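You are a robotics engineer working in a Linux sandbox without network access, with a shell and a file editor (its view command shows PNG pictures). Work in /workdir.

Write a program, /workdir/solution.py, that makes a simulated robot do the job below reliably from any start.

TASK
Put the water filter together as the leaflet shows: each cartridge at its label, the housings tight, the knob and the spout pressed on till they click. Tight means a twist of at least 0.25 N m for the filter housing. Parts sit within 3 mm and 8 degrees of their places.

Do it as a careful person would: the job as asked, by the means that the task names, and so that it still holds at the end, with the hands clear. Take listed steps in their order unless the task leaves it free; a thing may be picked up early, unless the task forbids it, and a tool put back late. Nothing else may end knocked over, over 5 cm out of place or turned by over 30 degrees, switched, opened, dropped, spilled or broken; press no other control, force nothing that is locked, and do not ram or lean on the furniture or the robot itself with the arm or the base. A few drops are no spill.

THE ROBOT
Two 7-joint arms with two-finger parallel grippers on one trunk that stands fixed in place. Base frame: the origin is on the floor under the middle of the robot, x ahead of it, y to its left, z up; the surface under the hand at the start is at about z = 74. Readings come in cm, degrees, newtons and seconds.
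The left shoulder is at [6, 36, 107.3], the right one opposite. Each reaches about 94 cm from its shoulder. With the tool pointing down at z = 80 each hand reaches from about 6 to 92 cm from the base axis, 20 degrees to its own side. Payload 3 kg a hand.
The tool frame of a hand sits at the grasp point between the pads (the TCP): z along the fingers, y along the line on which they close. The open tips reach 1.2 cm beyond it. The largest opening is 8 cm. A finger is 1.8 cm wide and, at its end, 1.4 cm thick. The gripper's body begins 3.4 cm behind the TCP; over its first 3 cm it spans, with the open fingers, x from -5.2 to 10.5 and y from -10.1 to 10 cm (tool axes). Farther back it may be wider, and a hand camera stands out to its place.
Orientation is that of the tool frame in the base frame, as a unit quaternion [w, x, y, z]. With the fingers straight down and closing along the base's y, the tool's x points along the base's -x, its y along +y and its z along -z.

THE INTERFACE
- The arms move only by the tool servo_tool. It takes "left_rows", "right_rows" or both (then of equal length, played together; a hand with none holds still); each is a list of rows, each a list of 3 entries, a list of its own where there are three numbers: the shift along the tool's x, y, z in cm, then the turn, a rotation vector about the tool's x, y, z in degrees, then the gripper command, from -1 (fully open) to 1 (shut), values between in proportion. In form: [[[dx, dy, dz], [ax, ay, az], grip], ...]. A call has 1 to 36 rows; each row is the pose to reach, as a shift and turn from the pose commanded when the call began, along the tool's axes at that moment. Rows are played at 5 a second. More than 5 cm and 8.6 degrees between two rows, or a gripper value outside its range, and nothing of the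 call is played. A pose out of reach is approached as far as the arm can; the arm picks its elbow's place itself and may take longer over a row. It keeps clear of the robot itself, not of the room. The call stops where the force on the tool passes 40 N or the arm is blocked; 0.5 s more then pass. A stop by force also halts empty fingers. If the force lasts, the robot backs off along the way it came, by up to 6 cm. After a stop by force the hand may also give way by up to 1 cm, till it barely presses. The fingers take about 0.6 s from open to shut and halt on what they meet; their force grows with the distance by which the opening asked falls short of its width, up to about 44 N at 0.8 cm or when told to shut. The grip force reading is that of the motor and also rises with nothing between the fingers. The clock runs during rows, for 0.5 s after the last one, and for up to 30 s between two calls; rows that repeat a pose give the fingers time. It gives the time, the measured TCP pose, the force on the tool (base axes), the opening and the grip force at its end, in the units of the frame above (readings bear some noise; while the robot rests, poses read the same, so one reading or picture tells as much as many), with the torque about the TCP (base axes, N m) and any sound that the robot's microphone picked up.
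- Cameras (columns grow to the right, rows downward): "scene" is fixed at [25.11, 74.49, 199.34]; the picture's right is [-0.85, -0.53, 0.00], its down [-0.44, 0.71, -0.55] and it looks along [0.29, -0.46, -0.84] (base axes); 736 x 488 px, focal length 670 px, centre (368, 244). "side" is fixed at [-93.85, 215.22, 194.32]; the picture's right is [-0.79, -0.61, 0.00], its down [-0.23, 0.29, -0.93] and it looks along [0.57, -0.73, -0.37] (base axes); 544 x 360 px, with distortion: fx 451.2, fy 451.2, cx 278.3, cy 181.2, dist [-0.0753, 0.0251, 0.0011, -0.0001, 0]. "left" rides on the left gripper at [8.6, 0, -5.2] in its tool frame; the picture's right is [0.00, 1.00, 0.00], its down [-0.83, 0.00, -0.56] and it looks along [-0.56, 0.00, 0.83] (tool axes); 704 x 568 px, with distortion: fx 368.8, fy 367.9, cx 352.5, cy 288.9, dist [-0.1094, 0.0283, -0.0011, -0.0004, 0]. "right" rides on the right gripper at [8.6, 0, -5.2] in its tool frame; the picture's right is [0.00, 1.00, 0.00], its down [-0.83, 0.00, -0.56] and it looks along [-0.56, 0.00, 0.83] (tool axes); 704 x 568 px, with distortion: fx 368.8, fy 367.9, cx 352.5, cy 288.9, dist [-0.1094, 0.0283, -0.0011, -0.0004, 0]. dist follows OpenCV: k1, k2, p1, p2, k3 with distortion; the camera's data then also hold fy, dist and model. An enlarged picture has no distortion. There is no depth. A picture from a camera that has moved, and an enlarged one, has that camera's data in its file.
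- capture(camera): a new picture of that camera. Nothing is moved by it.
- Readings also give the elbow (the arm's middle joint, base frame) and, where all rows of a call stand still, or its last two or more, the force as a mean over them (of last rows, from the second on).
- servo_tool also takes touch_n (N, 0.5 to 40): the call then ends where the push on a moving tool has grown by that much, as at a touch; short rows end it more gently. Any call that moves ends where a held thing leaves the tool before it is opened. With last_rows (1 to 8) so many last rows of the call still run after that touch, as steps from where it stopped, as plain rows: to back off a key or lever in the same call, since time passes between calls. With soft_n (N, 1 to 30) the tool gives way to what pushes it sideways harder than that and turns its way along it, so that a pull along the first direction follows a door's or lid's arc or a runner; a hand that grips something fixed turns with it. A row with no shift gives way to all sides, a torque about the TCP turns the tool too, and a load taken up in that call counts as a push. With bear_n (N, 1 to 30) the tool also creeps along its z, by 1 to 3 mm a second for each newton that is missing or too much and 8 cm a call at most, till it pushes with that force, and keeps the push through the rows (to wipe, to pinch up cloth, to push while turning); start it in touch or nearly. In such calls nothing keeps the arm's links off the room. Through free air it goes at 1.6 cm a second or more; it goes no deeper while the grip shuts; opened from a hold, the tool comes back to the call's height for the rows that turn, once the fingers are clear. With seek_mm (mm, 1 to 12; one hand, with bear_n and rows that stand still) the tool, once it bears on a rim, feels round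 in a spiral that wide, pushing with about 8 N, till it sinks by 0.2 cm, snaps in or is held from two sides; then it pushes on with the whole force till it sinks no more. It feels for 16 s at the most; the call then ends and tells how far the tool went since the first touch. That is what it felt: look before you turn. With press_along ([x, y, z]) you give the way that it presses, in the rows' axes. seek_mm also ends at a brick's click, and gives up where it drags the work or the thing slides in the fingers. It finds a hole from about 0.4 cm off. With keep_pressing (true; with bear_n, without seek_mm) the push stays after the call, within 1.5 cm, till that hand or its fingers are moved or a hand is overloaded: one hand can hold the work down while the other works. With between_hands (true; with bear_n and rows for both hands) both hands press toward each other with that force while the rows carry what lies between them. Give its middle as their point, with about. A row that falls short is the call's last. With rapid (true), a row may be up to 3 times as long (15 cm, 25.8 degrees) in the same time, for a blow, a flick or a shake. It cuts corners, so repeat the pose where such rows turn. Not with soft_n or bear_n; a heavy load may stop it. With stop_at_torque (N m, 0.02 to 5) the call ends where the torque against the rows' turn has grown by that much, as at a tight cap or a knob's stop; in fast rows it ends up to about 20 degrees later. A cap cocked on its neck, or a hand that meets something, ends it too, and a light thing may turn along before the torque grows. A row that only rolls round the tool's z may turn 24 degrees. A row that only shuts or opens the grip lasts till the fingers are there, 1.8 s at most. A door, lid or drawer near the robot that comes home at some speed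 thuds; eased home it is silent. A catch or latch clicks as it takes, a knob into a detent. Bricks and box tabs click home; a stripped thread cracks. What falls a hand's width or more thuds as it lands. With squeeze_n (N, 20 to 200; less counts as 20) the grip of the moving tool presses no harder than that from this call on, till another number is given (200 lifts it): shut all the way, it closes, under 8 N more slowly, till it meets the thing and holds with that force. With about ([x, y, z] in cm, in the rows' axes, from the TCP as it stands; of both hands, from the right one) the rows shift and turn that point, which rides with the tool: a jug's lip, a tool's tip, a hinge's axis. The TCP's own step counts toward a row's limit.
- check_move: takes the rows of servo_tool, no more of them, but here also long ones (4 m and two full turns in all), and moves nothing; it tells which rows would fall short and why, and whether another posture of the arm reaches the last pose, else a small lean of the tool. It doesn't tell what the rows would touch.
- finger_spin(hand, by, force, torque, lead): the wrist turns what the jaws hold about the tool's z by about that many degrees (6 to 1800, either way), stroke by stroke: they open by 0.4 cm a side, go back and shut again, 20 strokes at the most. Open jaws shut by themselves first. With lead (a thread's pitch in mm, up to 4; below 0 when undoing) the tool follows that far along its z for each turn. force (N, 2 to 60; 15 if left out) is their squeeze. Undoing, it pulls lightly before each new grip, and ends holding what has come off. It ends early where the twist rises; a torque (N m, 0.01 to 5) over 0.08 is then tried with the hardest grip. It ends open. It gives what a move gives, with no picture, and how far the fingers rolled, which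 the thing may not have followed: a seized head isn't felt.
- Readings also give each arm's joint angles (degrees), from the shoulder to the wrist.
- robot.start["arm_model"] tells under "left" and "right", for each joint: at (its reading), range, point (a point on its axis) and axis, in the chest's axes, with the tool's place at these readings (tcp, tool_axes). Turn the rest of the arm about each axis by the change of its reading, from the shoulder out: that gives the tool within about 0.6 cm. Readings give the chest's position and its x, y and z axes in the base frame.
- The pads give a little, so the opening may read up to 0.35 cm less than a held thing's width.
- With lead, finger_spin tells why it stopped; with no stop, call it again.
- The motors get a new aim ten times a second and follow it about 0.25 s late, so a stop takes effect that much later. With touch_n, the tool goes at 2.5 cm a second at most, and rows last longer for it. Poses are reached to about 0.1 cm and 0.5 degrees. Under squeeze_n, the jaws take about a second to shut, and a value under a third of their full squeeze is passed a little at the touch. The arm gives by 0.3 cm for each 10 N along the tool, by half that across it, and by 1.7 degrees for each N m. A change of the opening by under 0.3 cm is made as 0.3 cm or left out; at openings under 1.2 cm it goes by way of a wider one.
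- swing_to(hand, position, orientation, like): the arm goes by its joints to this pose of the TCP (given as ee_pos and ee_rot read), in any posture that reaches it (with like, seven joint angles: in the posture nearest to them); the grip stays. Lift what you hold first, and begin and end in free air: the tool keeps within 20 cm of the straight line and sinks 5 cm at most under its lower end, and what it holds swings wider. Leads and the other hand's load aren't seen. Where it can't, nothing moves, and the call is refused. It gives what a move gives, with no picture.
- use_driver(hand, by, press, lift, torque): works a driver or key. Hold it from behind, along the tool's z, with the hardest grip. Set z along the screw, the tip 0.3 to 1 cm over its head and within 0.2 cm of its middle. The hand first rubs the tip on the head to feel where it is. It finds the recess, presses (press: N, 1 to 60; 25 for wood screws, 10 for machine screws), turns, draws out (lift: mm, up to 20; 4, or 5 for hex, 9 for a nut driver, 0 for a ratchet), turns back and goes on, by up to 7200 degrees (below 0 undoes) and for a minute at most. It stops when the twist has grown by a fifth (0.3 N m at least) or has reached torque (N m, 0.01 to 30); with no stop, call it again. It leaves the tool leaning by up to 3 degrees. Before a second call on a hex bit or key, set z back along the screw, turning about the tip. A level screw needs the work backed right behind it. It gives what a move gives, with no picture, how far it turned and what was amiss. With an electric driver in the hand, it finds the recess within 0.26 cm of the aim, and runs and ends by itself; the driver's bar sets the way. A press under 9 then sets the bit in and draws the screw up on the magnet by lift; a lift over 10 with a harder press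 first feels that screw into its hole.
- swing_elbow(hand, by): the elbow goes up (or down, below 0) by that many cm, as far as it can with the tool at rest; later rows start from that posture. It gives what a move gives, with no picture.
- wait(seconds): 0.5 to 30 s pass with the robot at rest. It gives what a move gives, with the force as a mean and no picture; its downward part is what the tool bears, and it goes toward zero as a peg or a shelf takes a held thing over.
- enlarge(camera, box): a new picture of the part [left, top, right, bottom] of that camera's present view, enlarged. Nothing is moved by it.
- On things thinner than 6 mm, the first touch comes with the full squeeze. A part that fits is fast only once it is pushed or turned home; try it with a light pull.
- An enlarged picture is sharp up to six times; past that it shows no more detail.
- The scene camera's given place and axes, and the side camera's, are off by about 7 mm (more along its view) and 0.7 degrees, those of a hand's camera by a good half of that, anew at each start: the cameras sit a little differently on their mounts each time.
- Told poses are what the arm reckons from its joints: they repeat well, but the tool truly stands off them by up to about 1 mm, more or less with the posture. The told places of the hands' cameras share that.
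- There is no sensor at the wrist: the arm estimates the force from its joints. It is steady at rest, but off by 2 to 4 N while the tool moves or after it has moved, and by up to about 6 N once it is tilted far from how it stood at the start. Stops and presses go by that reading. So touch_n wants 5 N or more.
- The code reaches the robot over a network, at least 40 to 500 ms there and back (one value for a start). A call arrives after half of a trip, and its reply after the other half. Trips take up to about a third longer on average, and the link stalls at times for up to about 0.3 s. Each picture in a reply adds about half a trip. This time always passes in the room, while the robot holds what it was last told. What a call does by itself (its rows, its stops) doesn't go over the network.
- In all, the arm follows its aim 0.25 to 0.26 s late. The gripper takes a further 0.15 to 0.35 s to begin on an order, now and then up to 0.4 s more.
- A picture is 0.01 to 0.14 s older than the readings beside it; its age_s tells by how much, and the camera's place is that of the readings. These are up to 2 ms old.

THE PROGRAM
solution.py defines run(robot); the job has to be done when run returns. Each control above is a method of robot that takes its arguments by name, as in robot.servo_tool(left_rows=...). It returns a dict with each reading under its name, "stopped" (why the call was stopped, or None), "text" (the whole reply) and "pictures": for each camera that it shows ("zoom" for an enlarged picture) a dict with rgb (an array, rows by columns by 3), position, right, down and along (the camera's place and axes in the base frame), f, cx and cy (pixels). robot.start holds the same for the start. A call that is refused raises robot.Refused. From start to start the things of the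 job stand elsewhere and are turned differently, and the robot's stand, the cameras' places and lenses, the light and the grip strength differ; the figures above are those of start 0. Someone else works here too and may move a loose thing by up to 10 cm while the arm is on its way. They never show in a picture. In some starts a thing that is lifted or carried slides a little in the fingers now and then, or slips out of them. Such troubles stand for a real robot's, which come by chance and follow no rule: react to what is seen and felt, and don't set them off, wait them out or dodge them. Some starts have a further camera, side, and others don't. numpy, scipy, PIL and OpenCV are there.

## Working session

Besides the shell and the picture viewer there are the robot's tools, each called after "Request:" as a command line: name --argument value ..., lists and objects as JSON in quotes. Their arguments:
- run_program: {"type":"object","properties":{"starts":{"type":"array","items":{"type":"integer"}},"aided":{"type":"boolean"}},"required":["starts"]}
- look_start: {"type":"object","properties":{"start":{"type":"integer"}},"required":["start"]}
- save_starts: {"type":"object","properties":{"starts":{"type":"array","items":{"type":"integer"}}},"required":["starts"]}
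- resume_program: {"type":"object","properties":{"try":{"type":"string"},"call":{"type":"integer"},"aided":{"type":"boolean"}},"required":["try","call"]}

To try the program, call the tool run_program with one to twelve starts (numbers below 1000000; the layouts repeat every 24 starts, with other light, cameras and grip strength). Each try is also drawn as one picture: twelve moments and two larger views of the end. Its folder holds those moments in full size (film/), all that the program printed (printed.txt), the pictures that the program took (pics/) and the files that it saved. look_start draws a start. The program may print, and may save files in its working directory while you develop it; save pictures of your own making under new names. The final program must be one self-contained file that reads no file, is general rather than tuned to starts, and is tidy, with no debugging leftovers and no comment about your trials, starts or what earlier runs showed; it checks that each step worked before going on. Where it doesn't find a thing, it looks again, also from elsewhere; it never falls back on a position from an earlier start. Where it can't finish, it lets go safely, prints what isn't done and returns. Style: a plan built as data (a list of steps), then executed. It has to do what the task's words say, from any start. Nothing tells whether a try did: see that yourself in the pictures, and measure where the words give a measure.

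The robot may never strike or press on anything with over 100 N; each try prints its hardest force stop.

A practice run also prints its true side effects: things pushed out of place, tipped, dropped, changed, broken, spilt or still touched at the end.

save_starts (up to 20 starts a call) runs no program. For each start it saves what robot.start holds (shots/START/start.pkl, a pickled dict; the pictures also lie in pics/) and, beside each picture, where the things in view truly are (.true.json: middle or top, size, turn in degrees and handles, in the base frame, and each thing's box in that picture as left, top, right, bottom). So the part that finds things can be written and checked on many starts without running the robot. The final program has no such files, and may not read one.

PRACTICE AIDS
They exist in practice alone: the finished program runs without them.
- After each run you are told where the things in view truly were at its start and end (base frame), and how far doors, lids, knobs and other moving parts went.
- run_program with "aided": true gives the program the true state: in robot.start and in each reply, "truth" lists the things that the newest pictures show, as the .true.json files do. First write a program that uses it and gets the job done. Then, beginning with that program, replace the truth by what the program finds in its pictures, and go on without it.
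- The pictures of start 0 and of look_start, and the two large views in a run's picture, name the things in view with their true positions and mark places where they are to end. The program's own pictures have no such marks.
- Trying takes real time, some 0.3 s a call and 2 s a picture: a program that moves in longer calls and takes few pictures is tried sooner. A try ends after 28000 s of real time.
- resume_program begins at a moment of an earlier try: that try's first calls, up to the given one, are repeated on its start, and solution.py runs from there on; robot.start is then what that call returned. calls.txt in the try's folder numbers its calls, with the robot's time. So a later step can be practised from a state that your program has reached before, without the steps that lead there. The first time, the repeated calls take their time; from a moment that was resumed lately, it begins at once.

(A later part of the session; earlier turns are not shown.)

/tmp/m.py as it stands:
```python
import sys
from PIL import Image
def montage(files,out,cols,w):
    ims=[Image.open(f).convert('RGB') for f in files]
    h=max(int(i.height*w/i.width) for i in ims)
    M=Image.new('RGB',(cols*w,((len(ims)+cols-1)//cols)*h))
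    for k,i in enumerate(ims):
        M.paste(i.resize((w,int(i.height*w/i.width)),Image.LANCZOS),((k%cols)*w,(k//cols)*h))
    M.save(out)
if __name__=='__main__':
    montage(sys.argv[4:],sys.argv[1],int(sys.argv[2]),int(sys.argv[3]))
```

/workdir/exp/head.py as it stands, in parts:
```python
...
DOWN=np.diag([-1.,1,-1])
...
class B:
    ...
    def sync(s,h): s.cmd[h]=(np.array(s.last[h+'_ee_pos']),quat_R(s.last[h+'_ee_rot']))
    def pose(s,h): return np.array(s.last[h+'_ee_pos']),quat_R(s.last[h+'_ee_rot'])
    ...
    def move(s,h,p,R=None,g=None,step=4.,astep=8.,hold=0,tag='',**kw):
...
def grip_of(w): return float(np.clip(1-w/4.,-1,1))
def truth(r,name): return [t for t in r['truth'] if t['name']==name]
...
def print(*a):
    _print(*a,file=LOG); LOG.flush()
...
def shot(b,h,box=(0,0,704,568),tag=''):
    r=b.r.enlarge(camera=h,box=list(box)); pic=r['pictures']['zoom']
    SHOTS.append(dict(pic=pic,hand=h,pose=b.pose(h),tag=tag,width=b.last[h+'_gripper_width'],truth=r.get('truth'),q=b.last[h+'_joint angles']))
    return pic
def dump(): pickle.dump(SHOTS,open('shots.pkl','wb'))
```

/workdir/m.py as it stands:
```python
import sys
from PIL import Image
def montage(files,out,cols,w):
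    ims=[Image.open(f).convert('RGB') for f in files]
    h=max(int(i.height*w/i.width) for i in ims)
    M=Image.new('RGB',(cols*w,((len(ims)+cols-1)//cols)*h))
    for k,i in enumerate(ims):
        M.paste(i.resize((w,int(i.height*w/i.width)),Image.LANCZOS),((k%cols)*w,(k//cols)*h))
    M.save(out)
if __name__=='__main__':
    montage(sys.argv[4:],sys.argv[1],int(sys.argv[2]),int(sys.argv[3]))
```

```bash
cd /workdir; for s in 8 7; do grep -E "^(---|grip|lift2|down|TRUTH)" runs/009_start$s/log.txt | cut -c1-190 | sed 's/real [0-9.]* //; s/stop None.*//; s/M \[[^]]*\]//'; done;  f=($(ls runs/009_start8/pics/*zoom.png runs/009_start7/pics/*zoom.png)); python3 m.py v/a.png 5 330 ${f[@]}
```

```text
--- 0.5 5.7
grip t=9.0 [62.39 26.5  76.8 ] F [-0.9, -0.1, 1.3]  w 5.79 gf 3.4 
lift2 t=13.1 [62.32 26.52 88.83] F [-0.3, -0.6, -0.4]  w 5.72 gf 0.5 stop stopped in row 6 (left hand): the held thing left the tool; the commanded pose is now t
TRUTH [([62.3, 26.5, 87.9], -90.0, 0, [5.8, 5.8, 0.4])]
TRUTH []
down t=21.2 [64.64 -0.27 78.81] F [-0.3, -0.1, 0.9]  w 5.69 gf 0.1 
TRUTH []
TRUTH []
--- 0.5 5.6
grip t=33.3 [62.37 34.97 76.83] F [0.5, -1.7, 2.3]  w 5.76 gf 6.1 
lift2 t=37.4 [62.33 35.   88.84] F [1.0, 0.4, 0.3]  w 5.6 gf 0.1 
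TRUTH [([62.4, 35.0, 76.3], -90.0, 0, [5.8, 5.8, 0.4])]
TRUTH []
down t=45.8 [65.45  8.17 78.8 ] F [-1.1, -0.1, 1.5]  w 5.6 gf 0.0 
TRUTH []
TRUTH []
--- 0.5 5.5
grip t=57.6 [62.42 43.51 76.8 ] F [0.3, -0.8, 0.4]  w 5.75 gf 9.9 
lift2 t=61.4 [62.35 43.49 88.84] F [-0.5, -0.6, 2.2]  w 5.5 gf 0.1 
TRUTH [([62.3, 43.5, 76.3], -90.0, 0, [5.8, 5.8, 0.4])]
TRUTH []
down t=69.7 [66.29 16.68 78.83] F [-0.8, 1.4, 1.9]  w 5.5 gf 0.2 
TRUTH []
TRUTH []
--- 0.5 5.4
grip t=8.1 [61.66 21.02 76.82] F [1.3, 2.8, 0.1]  w 5.68 gf 19.8 
lift2 t=11.2 [61.73 21.05 88.8 ] F [1.0, -0.8, -0.7]  w 5.35 gf 0.0 
TRUTH [([61.8, 20.6, 76.4], -89.0, 9, [5.8, 5.8, 0.4])]
TRUTH []
down t=18.9 [69.05 -5.54 78.85] F [1.1, 0.5, 0.7]  w 5.35 gf 0.1 
TRUTH []
TRUTH []
--- 0.5 5.2
grip t=31.5 [61.7  29.53 76.83] F [1.0, 0.3, 1.4]  w 5.41 gf 17.5 
lift2 t=34.2 [61.68 29.55 78.35] F [1.5, 0.4, 1.6]  w 5.02 gf 0.1 stop stopped in row 1 (left hand): the held thing left the tool; the commanded pose is now the
TRUTH [([61.1, 29.5, 76.4], -78.0, 4, [5.8, 5.8, 0.4])]
TRUTH []
down t=41.9 [68.28  2.84 78.82] F [0.9, 0.5, 0.4]  w 5.31 gf 0.0 
TRUTH []
TRUTH []
--- 0.5 5.65
grip t=53.1 [61.6  38.04 76.84] F [1.1, -1.2, 0.1]  w 5.87 gf 11.7 
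lift2 t=57.4 [61.58 37.98 88.82] F [1.6, -0.3, -1.3]  w 5.64 gf 0.1 
TRUTH [([61.3, 37.3, 76.2], -99.0, 17, [5.8, 5.8, 0.4])]
TRUTH []
down t=65.1 [67.64 11.3  78.79] F [1.3, 0.1, 0.6]  w 5.64 gf 0.0 
TRUTH []
TRUTH []
```

View /workdir/v/a.png

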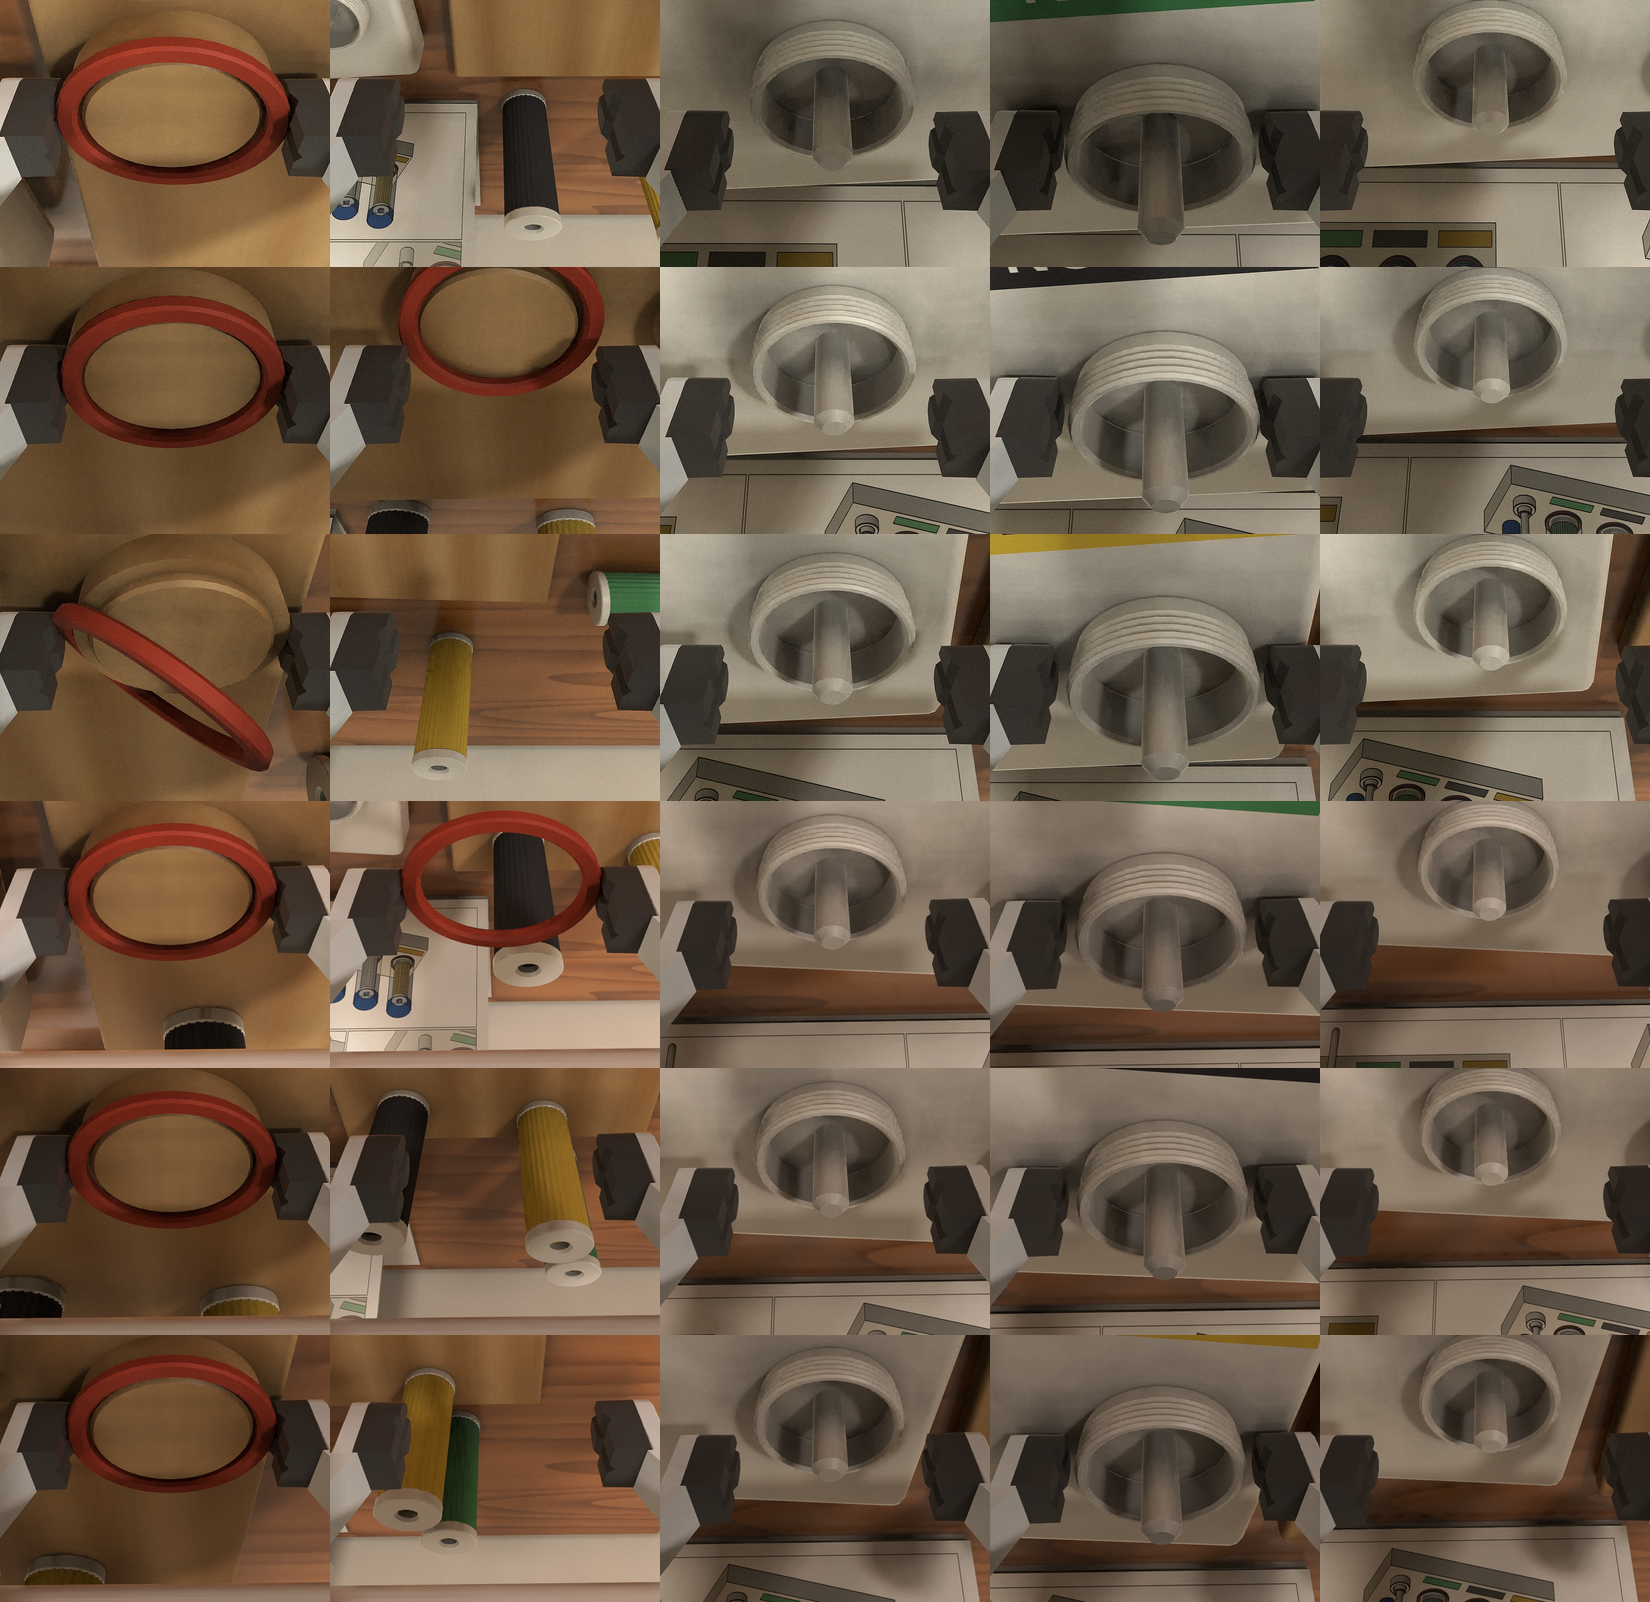

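```bash
cd /workdir; f=($(ls runs/008_start10/pics/*zoom.png)); python3 m.py v/a.png 3 400 ${f[@]}; for s in 8 7; do grep -E "^(---|grip|lift1)" runs/009_start$s/log.txt | cut -c1-190 | sed 's/real [0-9.]* //; s/stop None//; s/M \[[^]]*\]//'; done; sed -n 9,11p runs/009_start8/log.txt | cut -c1-400
```

```text
--- 0.5 5.7
grip t=9.0 [62.39 26.5  76.8 ] F [-0.9, -0.1, 1.3]  w 5.79 gf 3.4  []
lift1 t=11.3 [62.42 26.51 77.76] F [-2.4, 0.5, 0.0]  w 5.75 gf 2.1  []
--- 0.5 5.6
grip t=33.3 [62.37 34.97 76.83] F [0.5, -1.7, 2.3]  w 5.76 gf 6.1  []
lift1 t=35.5 [62.39 34.99 77.82] F [0.6, -1.2, 0.3]  w 5.6 gf 0.0 stop stopped in row 7 (left hand): the held thing left the tool; the commanded pose is now th
--- 0.5 5.5
grip t=57.6 [62.42 43.51 76.8 ] F [0.3, -0.8, 0.4]  w 5.75 gf 9.9  []
lift1 t=59.5 [62.39 43.5  77.76] F [-0.6, 0.8, -1.1]  w 5.5 gf 0.0 stop stopped in row 7 (left hand): the held thing left the tool; the commanded pose is now t
--- 0.5 5.4
grip t=8.1 [61.66 21.02 76.82] F [1.3, 2.8, 0.1]  w 5.68 gf 19.8  []
lift1 t=9.4 [61.65 20.95 77.19] F [-0.1, 0.3, -3.0]  w 5.41 gf 42.5 stop stopped in row 3 (left hand): the held thing left the tool; the commanded pose is now 
--- 0.5 5.2
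grip t=31.5 [61.7  29.53 76.83] F [1.0, 0.3, 1.4]  w 5.41 gf 17.5  []
lift1 t=33.6 [61.71 29.45 77.84] F [2.9, -0.6, -0.2]  w 5.02 gf 0.1  []
--- 0.5 5.65
grip t=53.1 [61.6  38.04 76.84] F [1.1, -1.2, 0.1]  w 5.87 gf 11.7  []
lift1 t=55.1 [61.56 38.01 77.71] F [1.8, -0.8, -2.6]  w 5.91 gf 11.8  []
TRUTH [([62.3, 26.5, 87.9], -90.0, 0, [5.8, 5.8, 0.4])]
 real 3.1 t=15.7 [64.57 -0.28 87.46] F [1.3, -0.3, 0.3] M [-0.13, 0.17, -0.1] w 5.69 gf 0.0 stop None ['heard: thud']
 real 0.9 t=17.0 [64.58 -0.3  80.48] F [-0.8, 1.6, 0.0] M [-0.29, -0.06, 0.06] w 5.69 gf 0.0 stop None []
```

View /workdir/v/a.png

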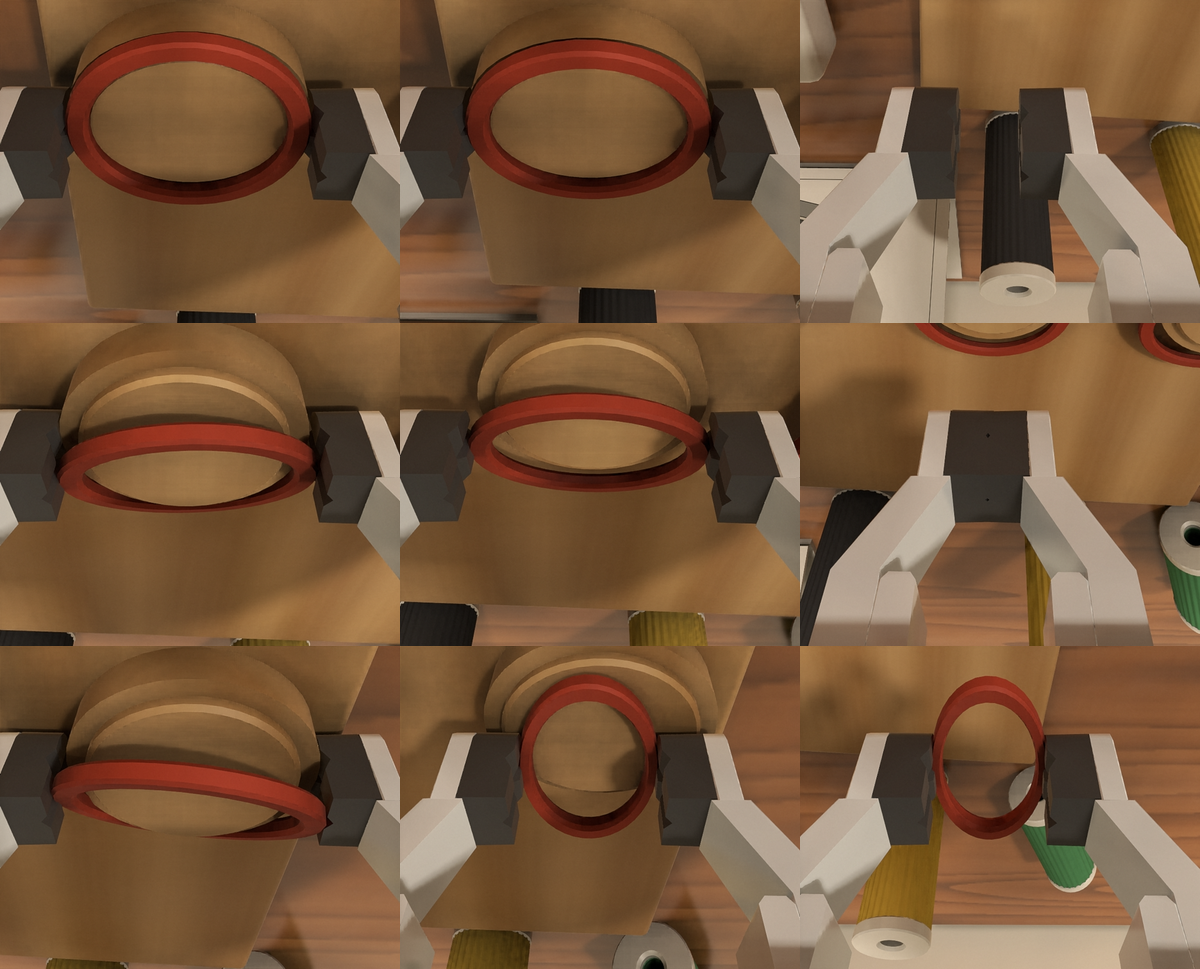

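```bash
cd /workdir; cat exp/head.py > solution.py; cat >> solution.py <<'EOF'
def run(robot):
    b=B(robot); S=robot.start
    Z=np.array([0,0,1.]); h='left'
    def ring(c):
        L=[t for t in b.last['truth'] if t['name']=='housing seal']
        return min(L,key=lambda t:np.hypot(*(np.array(t['centre'])-c)[:2])) if L else None
    def st(tag,c):
        t=ring(c); p=b.pose(h)[0]
        print('#',tag,'z %.2f'%p[2],'w',b.last['left_gripper_width'],'gf',b.last['left_gripper_force'],'Fz',b.last['left_force'][2],t and (np.round(np.array(t['centre'])-p,2).tolist(),t['tilt']),'LEFT' if b.last['stopped'] else '')
    seals=sorted([np.array(t['centre']) for t in truth(S,'housing seal')],key=lambda c:c[1])
    first=seals[0][1]>22
    b.move('right',[45,-45,105],DOWN)
    for c,(dz,w) in zip(seals,((.3,5.7),(.3,5.6),(.3,5.5)) if first else ((.15,5.72),(.15,5.62),(.6,5.72))):
        R=DOWN; print('#---',dz,w)
        b.move(h,c+10*Z,R,g=grip_of(6.6)); shot(b,h)
        b.move(h,c+3*Z,R)
        b.move(h,c+dz*Z,step=.5,hold=1); st('at',c)
        b.move(h,c+dz*Z,g=grip_of(w)); st('grip',c)
        for k in (1,2,3):
            b.move(h,c+(dz+.3*k)*Z,step=.15); st('lift',c)
        for w2 in (5.3,4.9,4.4):
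            b.move(h,b.cmd[h][0],g=grip_of(w2)); st('tight %s'%w2,c)
        b.move(h,b.cmd[h][0]+8*Z,step=3); st('up',c)
        b.last=robot.wait(seconds=3); st('wait',c); shot(b,h,(200,330,504,568))
        for w2 in (4.8,5.2,5.5):
            b.move(h,b.cmd[h][0],g=grip_of(w2)); st('loose %s'%w2,c)
            b.last=robot.wait(seconds=3); st('wait',c)
        b.move(h,c+1.5*Z,step=2); st('down',c)
        b.move(h,b.cmd[h][0],g=grip_of(6.8),hold=3); st('open',c)
        b.move(h,c+10*Z)
    dump()
EOF
```

```text
(no output)
```

Request:
run_program --starts '[7,8]' --aided true

```text
start 7: the program ran to its end; ended at 112 s after 70 calls; force stops 0; side effects: none; picture: runs/010_start7/film.png
truly, at the start (base frame, cm): filter base middle [68.6, -0.6, 77.1], turned -85.0 degrees; housing seal middle [61.6, 38.0, 76.3], turned -90.0 degrees; sediment cartridge middle [82.8, 34.1, 78.7], turned 51.0 degrees; housing seal middle [61.7, 29.5, 76.3], turned -90.0 degrees; carbon cartridge middle [81.3, 23.5, 78.7], turned 2.0 degrees; housing seal middle [61.7, 21.0, 76.3], turned -90.0 degrees; mineral cartridge middle [74.3, 49.8, 75.9], turned 179.0 degrees; spout collar middle [55.1, -24.6, 74.7], turned 139.0 degrees; filter housing middle [74.8, -24.0, 78.0], turned 124.0 degrees; filter housing middle [71.7, -34.5, 78.1], turned -128.0 degrees; filter housing middle [80.3, -41.8, 77.6], turned 76.0 degrees; flow knob middle [60.8, -23.5, 76.3], turned -172.0 degrees; swivel spout middle [61.6, -40.5, 83.2], turned -90.0 degrees; cartridge board middle [66.7, 29.5, 75.2], turned -90.0 degrees; housing board middle [67.4, -33.0, 76.3], turned -90.0 degrees
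truly, at the end (base frame, cm): filter base middle [68.6, -0.6, 77.1], turned -85.0 degrees; housing seal middle [62.1, 37.7, 76.2], turned -87.0 degrees; sediment cartridge middle [82.8, 34.1, 78.7], turned 51.0 degrees; housing seal middle [61.5, 28.3, 76.2], turned -68.0 degrees; carbon cartridge middle [81.3, 23.5, 78.7], turned 2.0 degrees; housing seal middle [62.7, 20.7, 76.2], turned -90.0 degrees; mineral cartridge middle [74.3, 49.8, 75.9], turned 179.0 degrees; spout collar middle [55.1, -24.6, 74.7], turned 139.0 degrees; filter housing middle [75.5, -23.8, 78.0], turned 121.0 degrees; filter housing middle [71.7, -34.5, 78.1], turned -128.0 degrees; filter housing middle [80.3, -41.8, 77.6], turned 76.0 degrees; flow knob middle [60.8, -23.5, 76.3], turned -172.0 degrees; swivel spout middle [61.6, -40.5, 83.2], turned -90.0 degrees; cartridge board middle [65.8, 29.5, 75.2], turned -89.0 degrees; housing board middle [67.4, -33.0, 76.3], turned -90.0 degrees

start 8: the program ran to its end; ended at 115 s after 70 calls; force stops 0; side effects: none; picture: runs/010_start8/film.png
truly, at the start (base frame, cm): filter base middle [65.1, 4.7, 77.1], turned -96.0 degrees; housing seal middle [62.4, 43.5, 76.3], turned -90.0 degrees; sediment cartridge middle [74.9, 38.4, 79.9], turned 106.0 degrees; housing seal middle [62.4, 35.0, 76.3], turned -90.0 degrees; carbon cartridge middle [73.7, 28.1, 79.9], turned 125.0 degrees; housing seal middle [62.4, 26.5, 76.3], turned -90.0 degrees; mineral cartridge middle [81.3, 40.1, 78.7], turned -64.0 degrees; spout collar middle [52.6, -9.9, 74.7], turned 1.0 degrees; filter housing middle [75.5, -19.3, 78.0], turned 148.0 degrees; filter housing middle [72.9, -28.0, 80.8], turned -90.0 degrees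; filter housing middle [81.5, -40.9, 76.9], turned 69.0 degrees; flow knob middle [64.7, -22.2, 76.3], turned -155.0 degrees; swivel spout middle [61.6, -35.5, 83.2], turned -90.0 degrees; housing board middle [67.4, -28.0, 76.3], turned -90.0 degrees; cartridge board middle [67.4, 35.0, 75.2], turned -90.0 degrees
truly, at the end (base frame, cm): filter base middle [65.1, 4.7, 77.1], turned -96.0 degrees; housing seal middle [62.4, 43.5, 76.3], turned -92.0 degrees; sediment cartridge middle [74.9, 38.4, 79.9], turned 106.0 degrees; housing seal middle [62.4, 35.0, 76.3], turned -82.0 degrees; carbon cartridge middle [73.7, 28.1, 79.9], turned 125.0 degrees; housing seal middle [62.4, 26.4, 76.3], turned -89.0 degrees; mineral cartridge middle [81.3, 40.1, 78.7], turned -64.0 degrees; spout collar middle [52.6, -9.9, 74.7], turned 1.0 degrees; filter housing middle [75.5, -19.3, 78.0], turned 148.0 degrees; filter housing middle [72.9, -28.0, 80.8], turned -90.0 degrees; filter housing middle [81.5, -40.9, 76.9], turned 69.0 degrees; flow knob middle [64.7, -22.2, 76.3], turned -155.0 degrees; swivel spout middle [61.6, -35.5, 83.2], turned -90.0 degrees; cartridge board middle [67.4, 34.9, 75.2], turned -90.0 degrees; housing board middle [67.4, -28.0, 76.3], turned -90.0 degrees
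```

```bash
cd /workdir; for s in 8 7; do grep -E "^#" runs/010_start$s/log.txt ; done
```

```text
#--- 0.3 5.7
# at z 76.60 w 6.6 gf 0.1 Fz 1.4 ([0.01, -0.01, -0.3], 0) 
# grip z 76.61 w 5.79 gf 2.8 Fz 1.4 ([0.01, -0.01, -0.31], 0) 
# lift z 76.88 w 5.69 gf 0.1 Fz 0.5 ([0.04, -0.02, -0.58], 0) 
# lift z 77.22 w 5.75 gf 1.7 Fz 0.0 ([0.04, -0.02, -0.72], 0) 
# lift z 77.48 w 5.72 gf 0.9 Fz 0.0 ([0.04, -0.01, -0.88], 0) 
# tight 5.3 z 77.50 w 5.23 gf 1.0 Fz -0.2 ([0.03, 0.0, -1.0], 1) LEFT
# tight 4.9 z 77.51 w 4.88 gf 1.0 Fz -0.1 ([0.03, 0.0, -0.91], 0) 
# tight 4.4 z 77.57 w 4.43 gf 2.4 Fz 1.3 ([0.01, -0.03, -0.97], 0) 
# up z 85.48 w 4.38 gf 0.2 Fz -0.6 ([-0.01, 0.0, -9.18], 0) 
# wait z 85.50 w 4.38 gf 0.0 Fz -0.1 ([0.0, 0.0, -9.2], 0) 
# loose 4.8 z 85.50 w 4.78 gf 0.1 Fz -0.2 ([0.0, 0.0, -9.2], 0) 
# wait z 85.50 w 4.78 gf 0.1 Fz -0.1 ([0.0, 0.0, -9.2], 0) 
# loose 5.2 z 85.50 w 5.17 gf 0.0 Fz -0.1 ([0.0, 0.0, -9.2], 0) 
# wait z 85.50 w 5.17 gf 0.1 Fz 0.0 ([0.0, 0.0, -9.2], 0) 
# loose 5.5 z 85.50 w 5.49 gf 0.0 Fz -0.2 ([0.0, 0.0, -9.2], 0) 
# wait z 85.50 w 5.49 gf 0.1 Fz -0.1 ([0.0, 0.0, -9.2], 0) 
# down z 77.84 w 5.49 gf 0.0 Fz 1.1 ([-0.01, -0.02, -1.54], 0) 
# open z 77.80 w 6.79 gf 0.0 Fz 0.5 ([0.0, -0.03, -1.5], 0) 
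#--- 0.3 5.6
# at z 76.60 w 6.79 gf 0.1 Fz 1.8 ([0.06, -0.04, -0.3], 0) 
# grip z 76.60 w 5.73 gf 6.0 Fz 1.5 ([0.06, -0.04, -0.2], 1) 
# lift z 76.87 w 5.66 gf 3.2 Fz 0.3 ([0.06, -0.04, -0.47], 1) LEFT
# lift z 77.22 w 5.69 gf 4.0 Fz -0.6 ([0.09, 0.07, -0.82], 0) LEFT
# lift z 77.43 w 5.68 gf 3.2 Fz -0.3 ([0.09, 0.06, -1.03], 0) LEFT
# tight 5.3 z 77.42 w 5.71 gf 19.0 Fz -0.6 ([0.0, 0.06, -1.02], 0) 
# tight 4.9 z 77.42 w 5.68 gf 36.9 Fz -0.4 ([0.0, 0.06, -1.02], 0) 
# tight 4.4 z 77.42 w 5.68 gf 36.6 Fz -0.5 ([0.0, 0.06, -1.02], 0) 
# up z 82.74 w 4.41 gf 0.0 Fz -0.4 ([0.05, -0.09, -6.44], 0) LEFT
# wait z 82.74 w 4.41 gf 0.0 Fz -0.1 ([0.06, -0.09, -6.44], 0) 
# loose 4.8 z 82.74 w 4.81 gf 0.2 Fz -0.6 ([0.06, -0.09, -6.44], 0) 
# wait z 82.74 w 4.81 gf 0.1 Fz -0.5 ([0.06, -0.08, -6.44], 0) 
# loose 5.2 z 82.74 w 5.21 gf 0.1 Fz -0.4 ([0.06, -0.09, -6.44], 0) 
# wait z 82.74 w 5.21 gf 0.0 Fz -0.1 ([0.06, -0.09, -6.44], 0) 
# loose 5.5 z 82.74 w 5.51 gf 0.0 Fz -0.3 ([0.06, -0.09, -6.44], 0) 
# wait z 82.74 w 5.51 gf 0.0 Fz -0.3 ([0.06, -0.08, -6.44], 0) 
# down z 77.83 w 5.51 gf 0.0 Fz 0.7 ([0.01, -0.09, -1.53], 0) 
# open z 77.83 w 6.81 gf 0.1 Fz 0.5 ([0.02, -0.1, -1.53], 0) 
#--- 0.3 5.5
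# at z 76.62 w 6.51 gf 0.0 Fz 1.1 ([-0.03, -0.08, -0.32], 0) 
# grip z 76.61 w 5.71 gf 7.7 Fz 1.3 ([-0.04, 0.02, -0.21], 0) 
# lift z 76.88 w 5.63 gf 5.0 Fz 0.6 ([-0.04, 0.01, -0.48], 1) 
# lift z 77.21 w 5.56 gf 1.9 Fz 0.6 ([-0.06, 0.01, -0.81], 1) 
# lift z 77.55 w 5.54 gf 1.3 Fz 1.1 ([-0.03, 0.02, -1.15], 1) 
# tight 5.3 z 77.53 w 5.69 gf 16.1 Fz 0.6 ([-0.02, 0.02, -1.13], 1) 
# tight 4.9 z 77.54 w 5.66 gf 36.6 Fz 0.8 ([-0.02, 0.02, -1.14], 1) 
# tight 4.4 z 77.54 w 5.66 gf 36.4 Fz 0.7 ([-0.02, 0.02, -1.14], 1) 
# up z 82.09 w 4.39 gf 0.0 Fz -0.3 ([-0.02, 0.01, -5.79], 0) LEFT
# wait z 82.09 w 4.39 gf 0.1 Fz 0.0 ([-0.03, 0.02, -5.79], 0) 
# loose 4.8 z 82.09 w 4.8 gf 0.0 Fz -0.4 ([-0.03, 0.02, -5.79], 0) 
# wait z 82.09 w 4.8 gf 0.1 Fz -0.4 ([-0.03, 0.02, -5.79], 0) 
# loose 5.2 z 82.09 w 5.2 gf 0.0 Fz -0.3 ([-0.03, 0.02, -5.79], 0) 
# wait z 82.09 w 5.2 gf 0.1 Fz -0.3 ([-0.03, 0.02, -5.79], 0) 
# loose 5.5 z 82.09 w 5.5 gf 0.0 Fz -0.3 ([-0.03, 0.02, -5.79], 0) 
# wait z 82.09 w 5.5 gf 0.0 Fz -0.4 ([-0.03, 0.02, -5.79], 0) 
# down z 77.84 w 5.5 gf 0.2 Fz 0.4 ([-0.05, 0.03, -1.54], 0) 
# open z 77.81 w 6.8 gf 0.1 Fz 0.2 ([-0.05, 0.03, -1.51], 0) 
#--- 0.15 5.72
# at z 76.48 w 6.6 gf 0.0 Fz 0.6 ([-0.01, 0.02, -0.18], 0) 
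# grip z 76.48 w 5.78 gf 4.2 Fz 0.6 ([-0.01, 0.02, -0.08], 1) 
# lift z 76.73 w 5.71 gf 0.8 Fz 0.1 ([0.05, 0.04, -0.33], 1) LEFT
# lift z 77.02 w 5.74 gf 2.4 Fz 0.2 ([0.06, -0.05, -0.72], 0) 
# lift z 77.36 w 5.71 gf 1.1 Fz -0.6 ([0.05, 0.04, -0.96], 0) 
# tight 5.3 z 77.35 w 5.68 gf 26.2 Fz -0.6 ([0.06, 0.03, -0.95], 0) 
# tight 4.9 z 77.35 w 5.68 gf 42.3 Fz -0.4 ([0.06, 0.02, -0.95], 0) 
# tight 4.4 z 77.35 w 5.68 gf 42.2 Fz -0.4 ([0.06, 0.02, -0.95], 0) 
# up z 81.42 w 4.46 gf 0.0 Fz 0.7 ([0.06, 0.08, -5.02], 1) LEFT
# wait z 81.39 w 4.46 gf 0.1 Fz 0.8 ([0.07, 0.06, -5.09], 0) 
# loose 4.8 z 81.39 w 4.85 gf 0.0 Fz 0.8 ([0.08, 0.06, -5.09], 0) 
# wait z 81.39 w 4.85 gf 0.1 Fz 0.9 ([0.07, 0.06, -5.09], 0) 
# loose 5.2 z 81.39 w 5.25 gf 0.1 Fz 0.9 ([0.08, 0.06, -5.09], 0) 
# wait z 81.39 w 5.25 gf 0.0 Fz 0.8 ([0.08, 0.06, -5.09], 0) 
# loose 5.5 z 81.39 w 5.54 gf 0.1 Fz 0.8 ([0.08, 0.07, -5.09], 0) 
# wait z 81.39 w 5.54 gf 0.0 Fz 0.8 ([0.08, 0.07, -5.09], 0) 
# down z 77.81 w 5.54 gf 0.0 Fz 0.2 ([0.15, 0.07, -1.51], 0) 
# open z 77.79 w 6.83 gf 0.1 Fz 0.8 ([0.11, 0.06, -1.49], 0) 
#--- 0.15 5.62
# at z 76.46 w 6.53 gf 0.1 Fz 1.2 ([-0.03, 0.13, -0.16], 0) 
# grip z 76.47 w 5.74 gf 12.0 Fz 0.3 ([-0.04, 0.02, -0.07], 1) 
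# lift z 76.72 w 5.51 gf 37.4 Fz -0.1 ([-0.06, 0.02, -0.32], 1) LEFT
# lift z 76.91 w 5.38 gf 30.9 Fz -3.6 ([0.01, -0.03, -0.41], 1) 
# lift z 77.23 w 5.38 gf 31.2 Fz -4.8 ([0.03, -0.01, -0.43], 1) 
# tight 5.3 z 77.33 w 5.41 gf 21.5 Fz -0.6 ([-0.07, -0.03, -0.53], 1) 
# tight 4.9 z 77.33 w 5.35 gf 40.4 Fz 0.8 ([-0.07, -0.03, -0.53], 2) 
# tight 4.4 z 77.33 w 5.35 gf 40.0 Fz 0.9 ([-0.07, -0.03, -0.53], 2) 
# up z 85.43 w 4.12 gf 0.1 Fz 0.0 ([-0.17, -1.13, -9.23], 18) LEFT
# wait z 85.42 w 4.39 gf 0.0 Fz 0.8 ([-0.17, -1.03, -9.22], 17) 
# loose 4.8 z 85.31 w 4.79 gf 0.0 Fz -0.7 ([-0.18, -1.02, -9.11], 17) 
# wait z 85.32 w 4.79 gf 0.1 Fz -0.6 ([-0.18, -1.02, -9.12], 17) 
# loose 5.2 z 85.32 w 5.21 gf 0.0 Fz -0.6 ([-0.18, -1.02, -9.12], 17) 
# wait z 85.32 w 5.21 gf 0.1 Fz -0.5 ([-0.18, -1.02, -9.12], 17) 
# loose 5.5 z 85.32 w 5.51 gf 0.1 Fz -0.6 ([-0.18, -1.02, -9.12], 17) 
# wait z 85.32 w 5.51 gf 0.0 Fz -0.5 ([-0.18, -1.02, -9.12], 17) 
# down z 77.73 w 5.51 gf 0.1 Fz 2.0 ([-0.22, -1.01, -1.53], 17) 
# open z 77.71 w 6.8 gf 0.1 Fz 1.6 ([-0.21, -1.02, -1.51], 17) 
#--- 0.6 5.72
# at z 76.85 w 6.5 gf 0.0 Fz 0.7 ([0.74, -0.11, -0.65], 17) 
# grip z 76.85 w 5.78 gf 2.9 Fz 0.8 ([0.64, 0.0, -0.55], 18) 
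# lift z 77.14 w 5.74 gf 1.2 Fz -0.5 ([0.64, -0.02, -0.54], 18) 
# lift z 77.37 w 5.74 gf 1.8 Fz 0.3 ([0.65, -0.03, -0.77], 18) LEFT
# lift z 77.87 w 5.71 gf 1.1 Fz 1.4 ([0.69, -0.03, -0.97], 18) 
# tight 5.3 z 77.95 w 5.12 gf 2.5 Fz 1.2 ([0.62, -0.2, -1.75], 17) 
# tight 4.9 z 78.00 w 4.85 gf 1.9 Fz 3.4 ([0.6, -0.25, -1.8], 17) 
# tight 4.4 z 78.01 w 4.46 gf 0.3 Fz 4.8 ([0.55, -0.42, -1.81], 17) 
# up z 85.83 w 4.46 gf 0.1 Fz 1.0 ([0.62, -0.27, -9.63], 17) 
# wait z 85.83 w 4.46 gf 0.1 Fz 0.9 ([0.59, -0.27, -9.63], 17) 
# loose 4.8 z 85.83 w 4.85 gf 0.1 Fz 1.0 ([0.59, -0.27, -9.63], 17) 
# wait z 85.83 w 4.85 gf 0.0 Fz 1.0 ([0.59, -0.26, -9.63], 17) 
# loose 5.2 z 85.83 w 5.25 gf 0.1 Fz 1.1 ([0.59, -0.26, -9.63], 17) 
# wait z 85.83 w 5.25 gf 0.1 Fz 1.0 ([0.59, -0.27, -9.63], 17) 
# loose 5.5 z 85.83 w 5.54 gf 0.1 Fz 1.0 ([0.59, -0.27, -9.63], 17) 
# wait z 85.83 w 5.54 gf 0.1 Fz 1.2 ([0.59, -0.26, -9.63], 17) 
# down z 77.86 w 5.54 gf 0.0 Fz 0.9 ([0.46, -0.28, -1.66], 17) 
# open z 77.85 w 6.86 gf 0.1 Fz 0.2 ([0.47, -0.29, -1.65], 17) 
```

```bash
cd /workdir
cat >> exp/head.py <<'EOF'
Z=np.array([0,0,1.])
def ring(b,c):
    L=[t for t in b.last['truth'] if t['name']=='housing seal']
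    return min(L,key=lambda t:np.hypot(*(np.array(t['centre'])-c)[:2])) if L else None
def st(b,h,tag,c=None):
    p=b.pose(h)[0]; t=ring(b,p if c is None else c)
    print('#',tag,'z%.2f'%p[2],'w',b.last[h+'_gripper_width'],'gf',b.last[h+'_gripper_force'],'Fz',b.last[h+'_force'][2],t and (np.round(np.array(t['centre'])-p,1).tolist(),t['tilt']),'STOP' if b.last['stopped'] else '')
    return t
def rows(b,h,L,**kw):
    p0,R0=b.cmd[h]
    b.last=b.r.servo_tool(**{h+'_rows':[[(R0.T@(np.array(p)-p0)).tolist(),[0,0,0],float(g)] for p,g in L]},**kw)
    b.cmd[h]=(np.array(L[-1][0]),R0); b.g[h]=L[-1][1]
    if b.last['stopped']: b.sync(h)
EOF
cat exp/head.py > solution.py; cat >> solution.py <<'EOF'
def run(robot):
    b=B(robot); S=robot.start; h='left'
    seals=sorted([np.array(t['centre']) for t in truth(S,'housing seal')],key=lambda c:c[1])
    first=seals[0][1]>22
    b.move('right',[45,-45,105],DOWN)
    for i in range(3):
        b.move(h,seals[i]+10*Z,DOWN,g=grip_of(6.6)); shot(b,h)
        c=np.array(ring(b,seals[i])['centre'])
        dz=.2 if not first else (.2,.6,.9)[i]; print('#---',dz)
        b.move(h,c+3*Z); b.move(h,c+dz*Z,step=.5,hold=1)
        if first:
            b.move(h,c+dz*Z,g=1); st(b,h,'grip')
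            for k in (.2,.4,.6,.8,1.1):
                b.move(h,c+(dz+k)*Z,step=.2); st(b,h,'lift')
        else:
            b.move(h,c+dz*Z,g=grip_of((5.78,5.75,5.72)[i])); st(b,h,'grip')
            b.move(h,c+2*Z,step=1); st(b,h,'lift')
            for k in range(2): b.last=robot.wait(seconds=2); st(b,h,'wait')
        b.move(h,c+4*Z,step=1); t=st(b,h,'up')
        if t['centre'][2]<78: 
            b.move(h,c+10*Z,g=grip_of(6.6)); continue
        T=np.array([48,c[1],74.2])
        b.move(h,[T[0],T[1],c[2]+4],step=2); b.move(h,T+1.15*Z,step=1); shot(b,h); st(b,h,'table')
        b.move(h,T+1.15*Z,g=grip_of(7.5),hold=3); t=st(b,h,'open')
        T=np.array(t['centre']); b.move(h,T+1.05*Z,step=.5,hold=1); st(b,h,'at')
        for w in (5.6,5.2,4.6,4.0,3.4,2.8,2.2):
            b.move(h,T+1.05*Z,g=grip_of(w)); st(b,h,'close %s'%w)
        b.move(h,T+3*Z,step=.5); st(b,h,'lift'); shot(b,h)
        b.move(h,T+1.15*Z,step=.5); b.move(h,T+1.15*Z,g=grip_of(7.5),hold=3); st(b,h,'open')
        b.move(h,T+12*Z)
    dump()
EOF
```

```text
(no output)
```

Request:
run_program --starts '[7,8]' --aided true

```text
start 7: the program ran to its end; ended at 66 s after 47 calls; force stops 0; side effects: none; picture: runs/011_start7/film.png
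truly, at the start (base frame, cm): filter base middle [68.6, -0.6, 77.1], turned -85.0 degrees; housing seal middle [61.6, 38.0, 76.3], turned -90.0 degrees; sediment cartridge middle [82.8, 34.1, 78.7], turned 51.0 degrees; housing seal middle [61.7, 29.5, 76.3], turned -90.0 degrees; carbon cartridge middle [81.3, 23.5, 78.7], turned 2.0 degrees; housing seal middle [61.7, 21.0, 76.3], turned -90.0 degrees; mineral cartridge middle [74.3, 49.8, 75.9], turned 179.0 degrees; spout collar middle [55.1, -24.6, 74.7], turned 139.0 degrees; filter housing middle [74.8, -24.0, 78.0], turned 124.0 degrees; filter housing middle [71.7, -34.5, 78.1], turned -128.0 degrees; filter housing middle [80.3, -41.8, 77.6], turned 76.0 degrees; flow knob middle [60.8, -23.5, 76.3], turned -172.0 degrees; swivel spout middle [61.6, -40.5, 83.2], turned -90.0 degrees; cartridge board middle [66.7, 29.5, 75.2], turned -90.0 degrees; housing board middle [67.4, -33.0, 76.3], turned -90.0 degrees
truly, at the end (base frame, cm): filter base middle [68.6, -0.6, 77.1], turned -85.0 degrees; housing seal middle [61.7, 38.0, 76.3], turned -90.0 degrees; sediment cartridge middle [82.8, 34.1, 78.7], turned 51.0 degrees; housing seal middle [61.7, 29.5, 76.3], turned -90.0 degrees; carbon cartridge middle [81.3, 23.5, 78.7], turned 2.0 degrees; housing seal middle [48.0, 21.0, 74.2], turned -90.0 degrees; mineral cartridge middle [74.3, 49.8, 75.9], turned 179.0 degrees; spout collar middle [55.1, -24.6, 74.7], turned 139.0 degrees; filter housing middle [75.5, -23.8, 78.0], turned 124.0 degrees; filter housing middle [71.7, -34.5, 78.1], turned -128.0 degrees; filter housing middle [80.3, -41.8, 77.6], turned 76.0 degrees; flow knob middle [60.8, -23.5, 76.3], turned -172.0 degrees; swivel spout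 middle [61.6, -40.5, 83.2], turned -90.0 degrees; cartridge board middle [66.6, 29.6, 75.2], turned -90.0 degrees; housing board middle [67.4, -33.0, 76.3], turned -90.0 degrees

start 8: the program ran to its end; ended at 130 s after 69 calls; force stops 4, the hardest at 184 N; side effects: filter seal is still touched; filter seal is still touched; picture: runs/011_start8/film.png
truly, at the start (base frame, cm): filter base middle [65.1, 4.7, 77.1], turned -96.0 degrees; housing seal middle [62.4, 43.5, 76.3], turned -90.0 degrees; sediment cartridge middle [74.9, 38.4, 79.9], turned 106.0 degrees; housing seal middle [62.4, 35.0, 76.3], turned -90.0 degrees; carbon cartridge middle [73.7, 28.1, 79.9], turned 125.0 degrees; housing seal middle [62.4, 26.5, 76.3], turned -90.0 degrees; mineral cartridge middle [81.3, 40.1, 78.7], turned -64.0 degrees; spout collar middle [52.6, -9.9, 74.7], turned 1.0 degrees; filter housing middle [75.5, -19.3, 78.0], turned 148.0 degrees; filter housing middle [72.9, -28.0, 80.8], turned -90.0 degrees; filter housing middle [81.5, -40.9, 76.9], turned 69.0 degrees; flow knob middle [64.7, -22.2, 76.3], turned -155.0 degrees; swivel spout middle [61.6, -35.5, 83.2], turned -90.0 degrees; housing board middle [67.4, -28.0, 76.3], turned -90.0 degrees; cartridge board middle [67.4, 35.0, 75.2], turned -90.0 degrees
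truly, at the end (base frame, cm): filter base middle [65.1, 4.7, 77.1], turned -96.0 degrees; housing seal middle [48.1, 42.4, 89.5], turned -90.0 degrees; sediment cartridge middle [62.8, 36.3, 79.9], turned 105.0 degrees; housing seal middle [48.3, 42.2, 90.9], turned -86.0 degrees; carbon cartridge middle [60.5, 27.6, 79.9], turned 124.0 degrees; housing seal middle [50.8, 23.9, 76.2], turned -84.0 degrees; mineral cartridge middle [81.3, 40.1, 78.7], turned -64.0 degrees; spout collar middle [52.6, -9.9, 74.7], turned 1.0 degrees; filter housing middle [75.5, -19.3, 78.0], turned 148.0 degrees; filter housing middle [72.9, -28.0, 80.8], turned -90.0 degrees; filter housing middle [81.5, -40.9, 76.9], turned 69.0 degrees; flow knob middle [64.7, -22.2, 76.3], turned -155.0 degrees; swivel spout middle [61.6, -35.5, 83.2], turned -90.0 degrees; cartridge board middle [54.2, 33.0, 75.2], turned -88.0 degrees; housing board middle [67.4, -28.0, 76.3], turned -90.0 degrees
```

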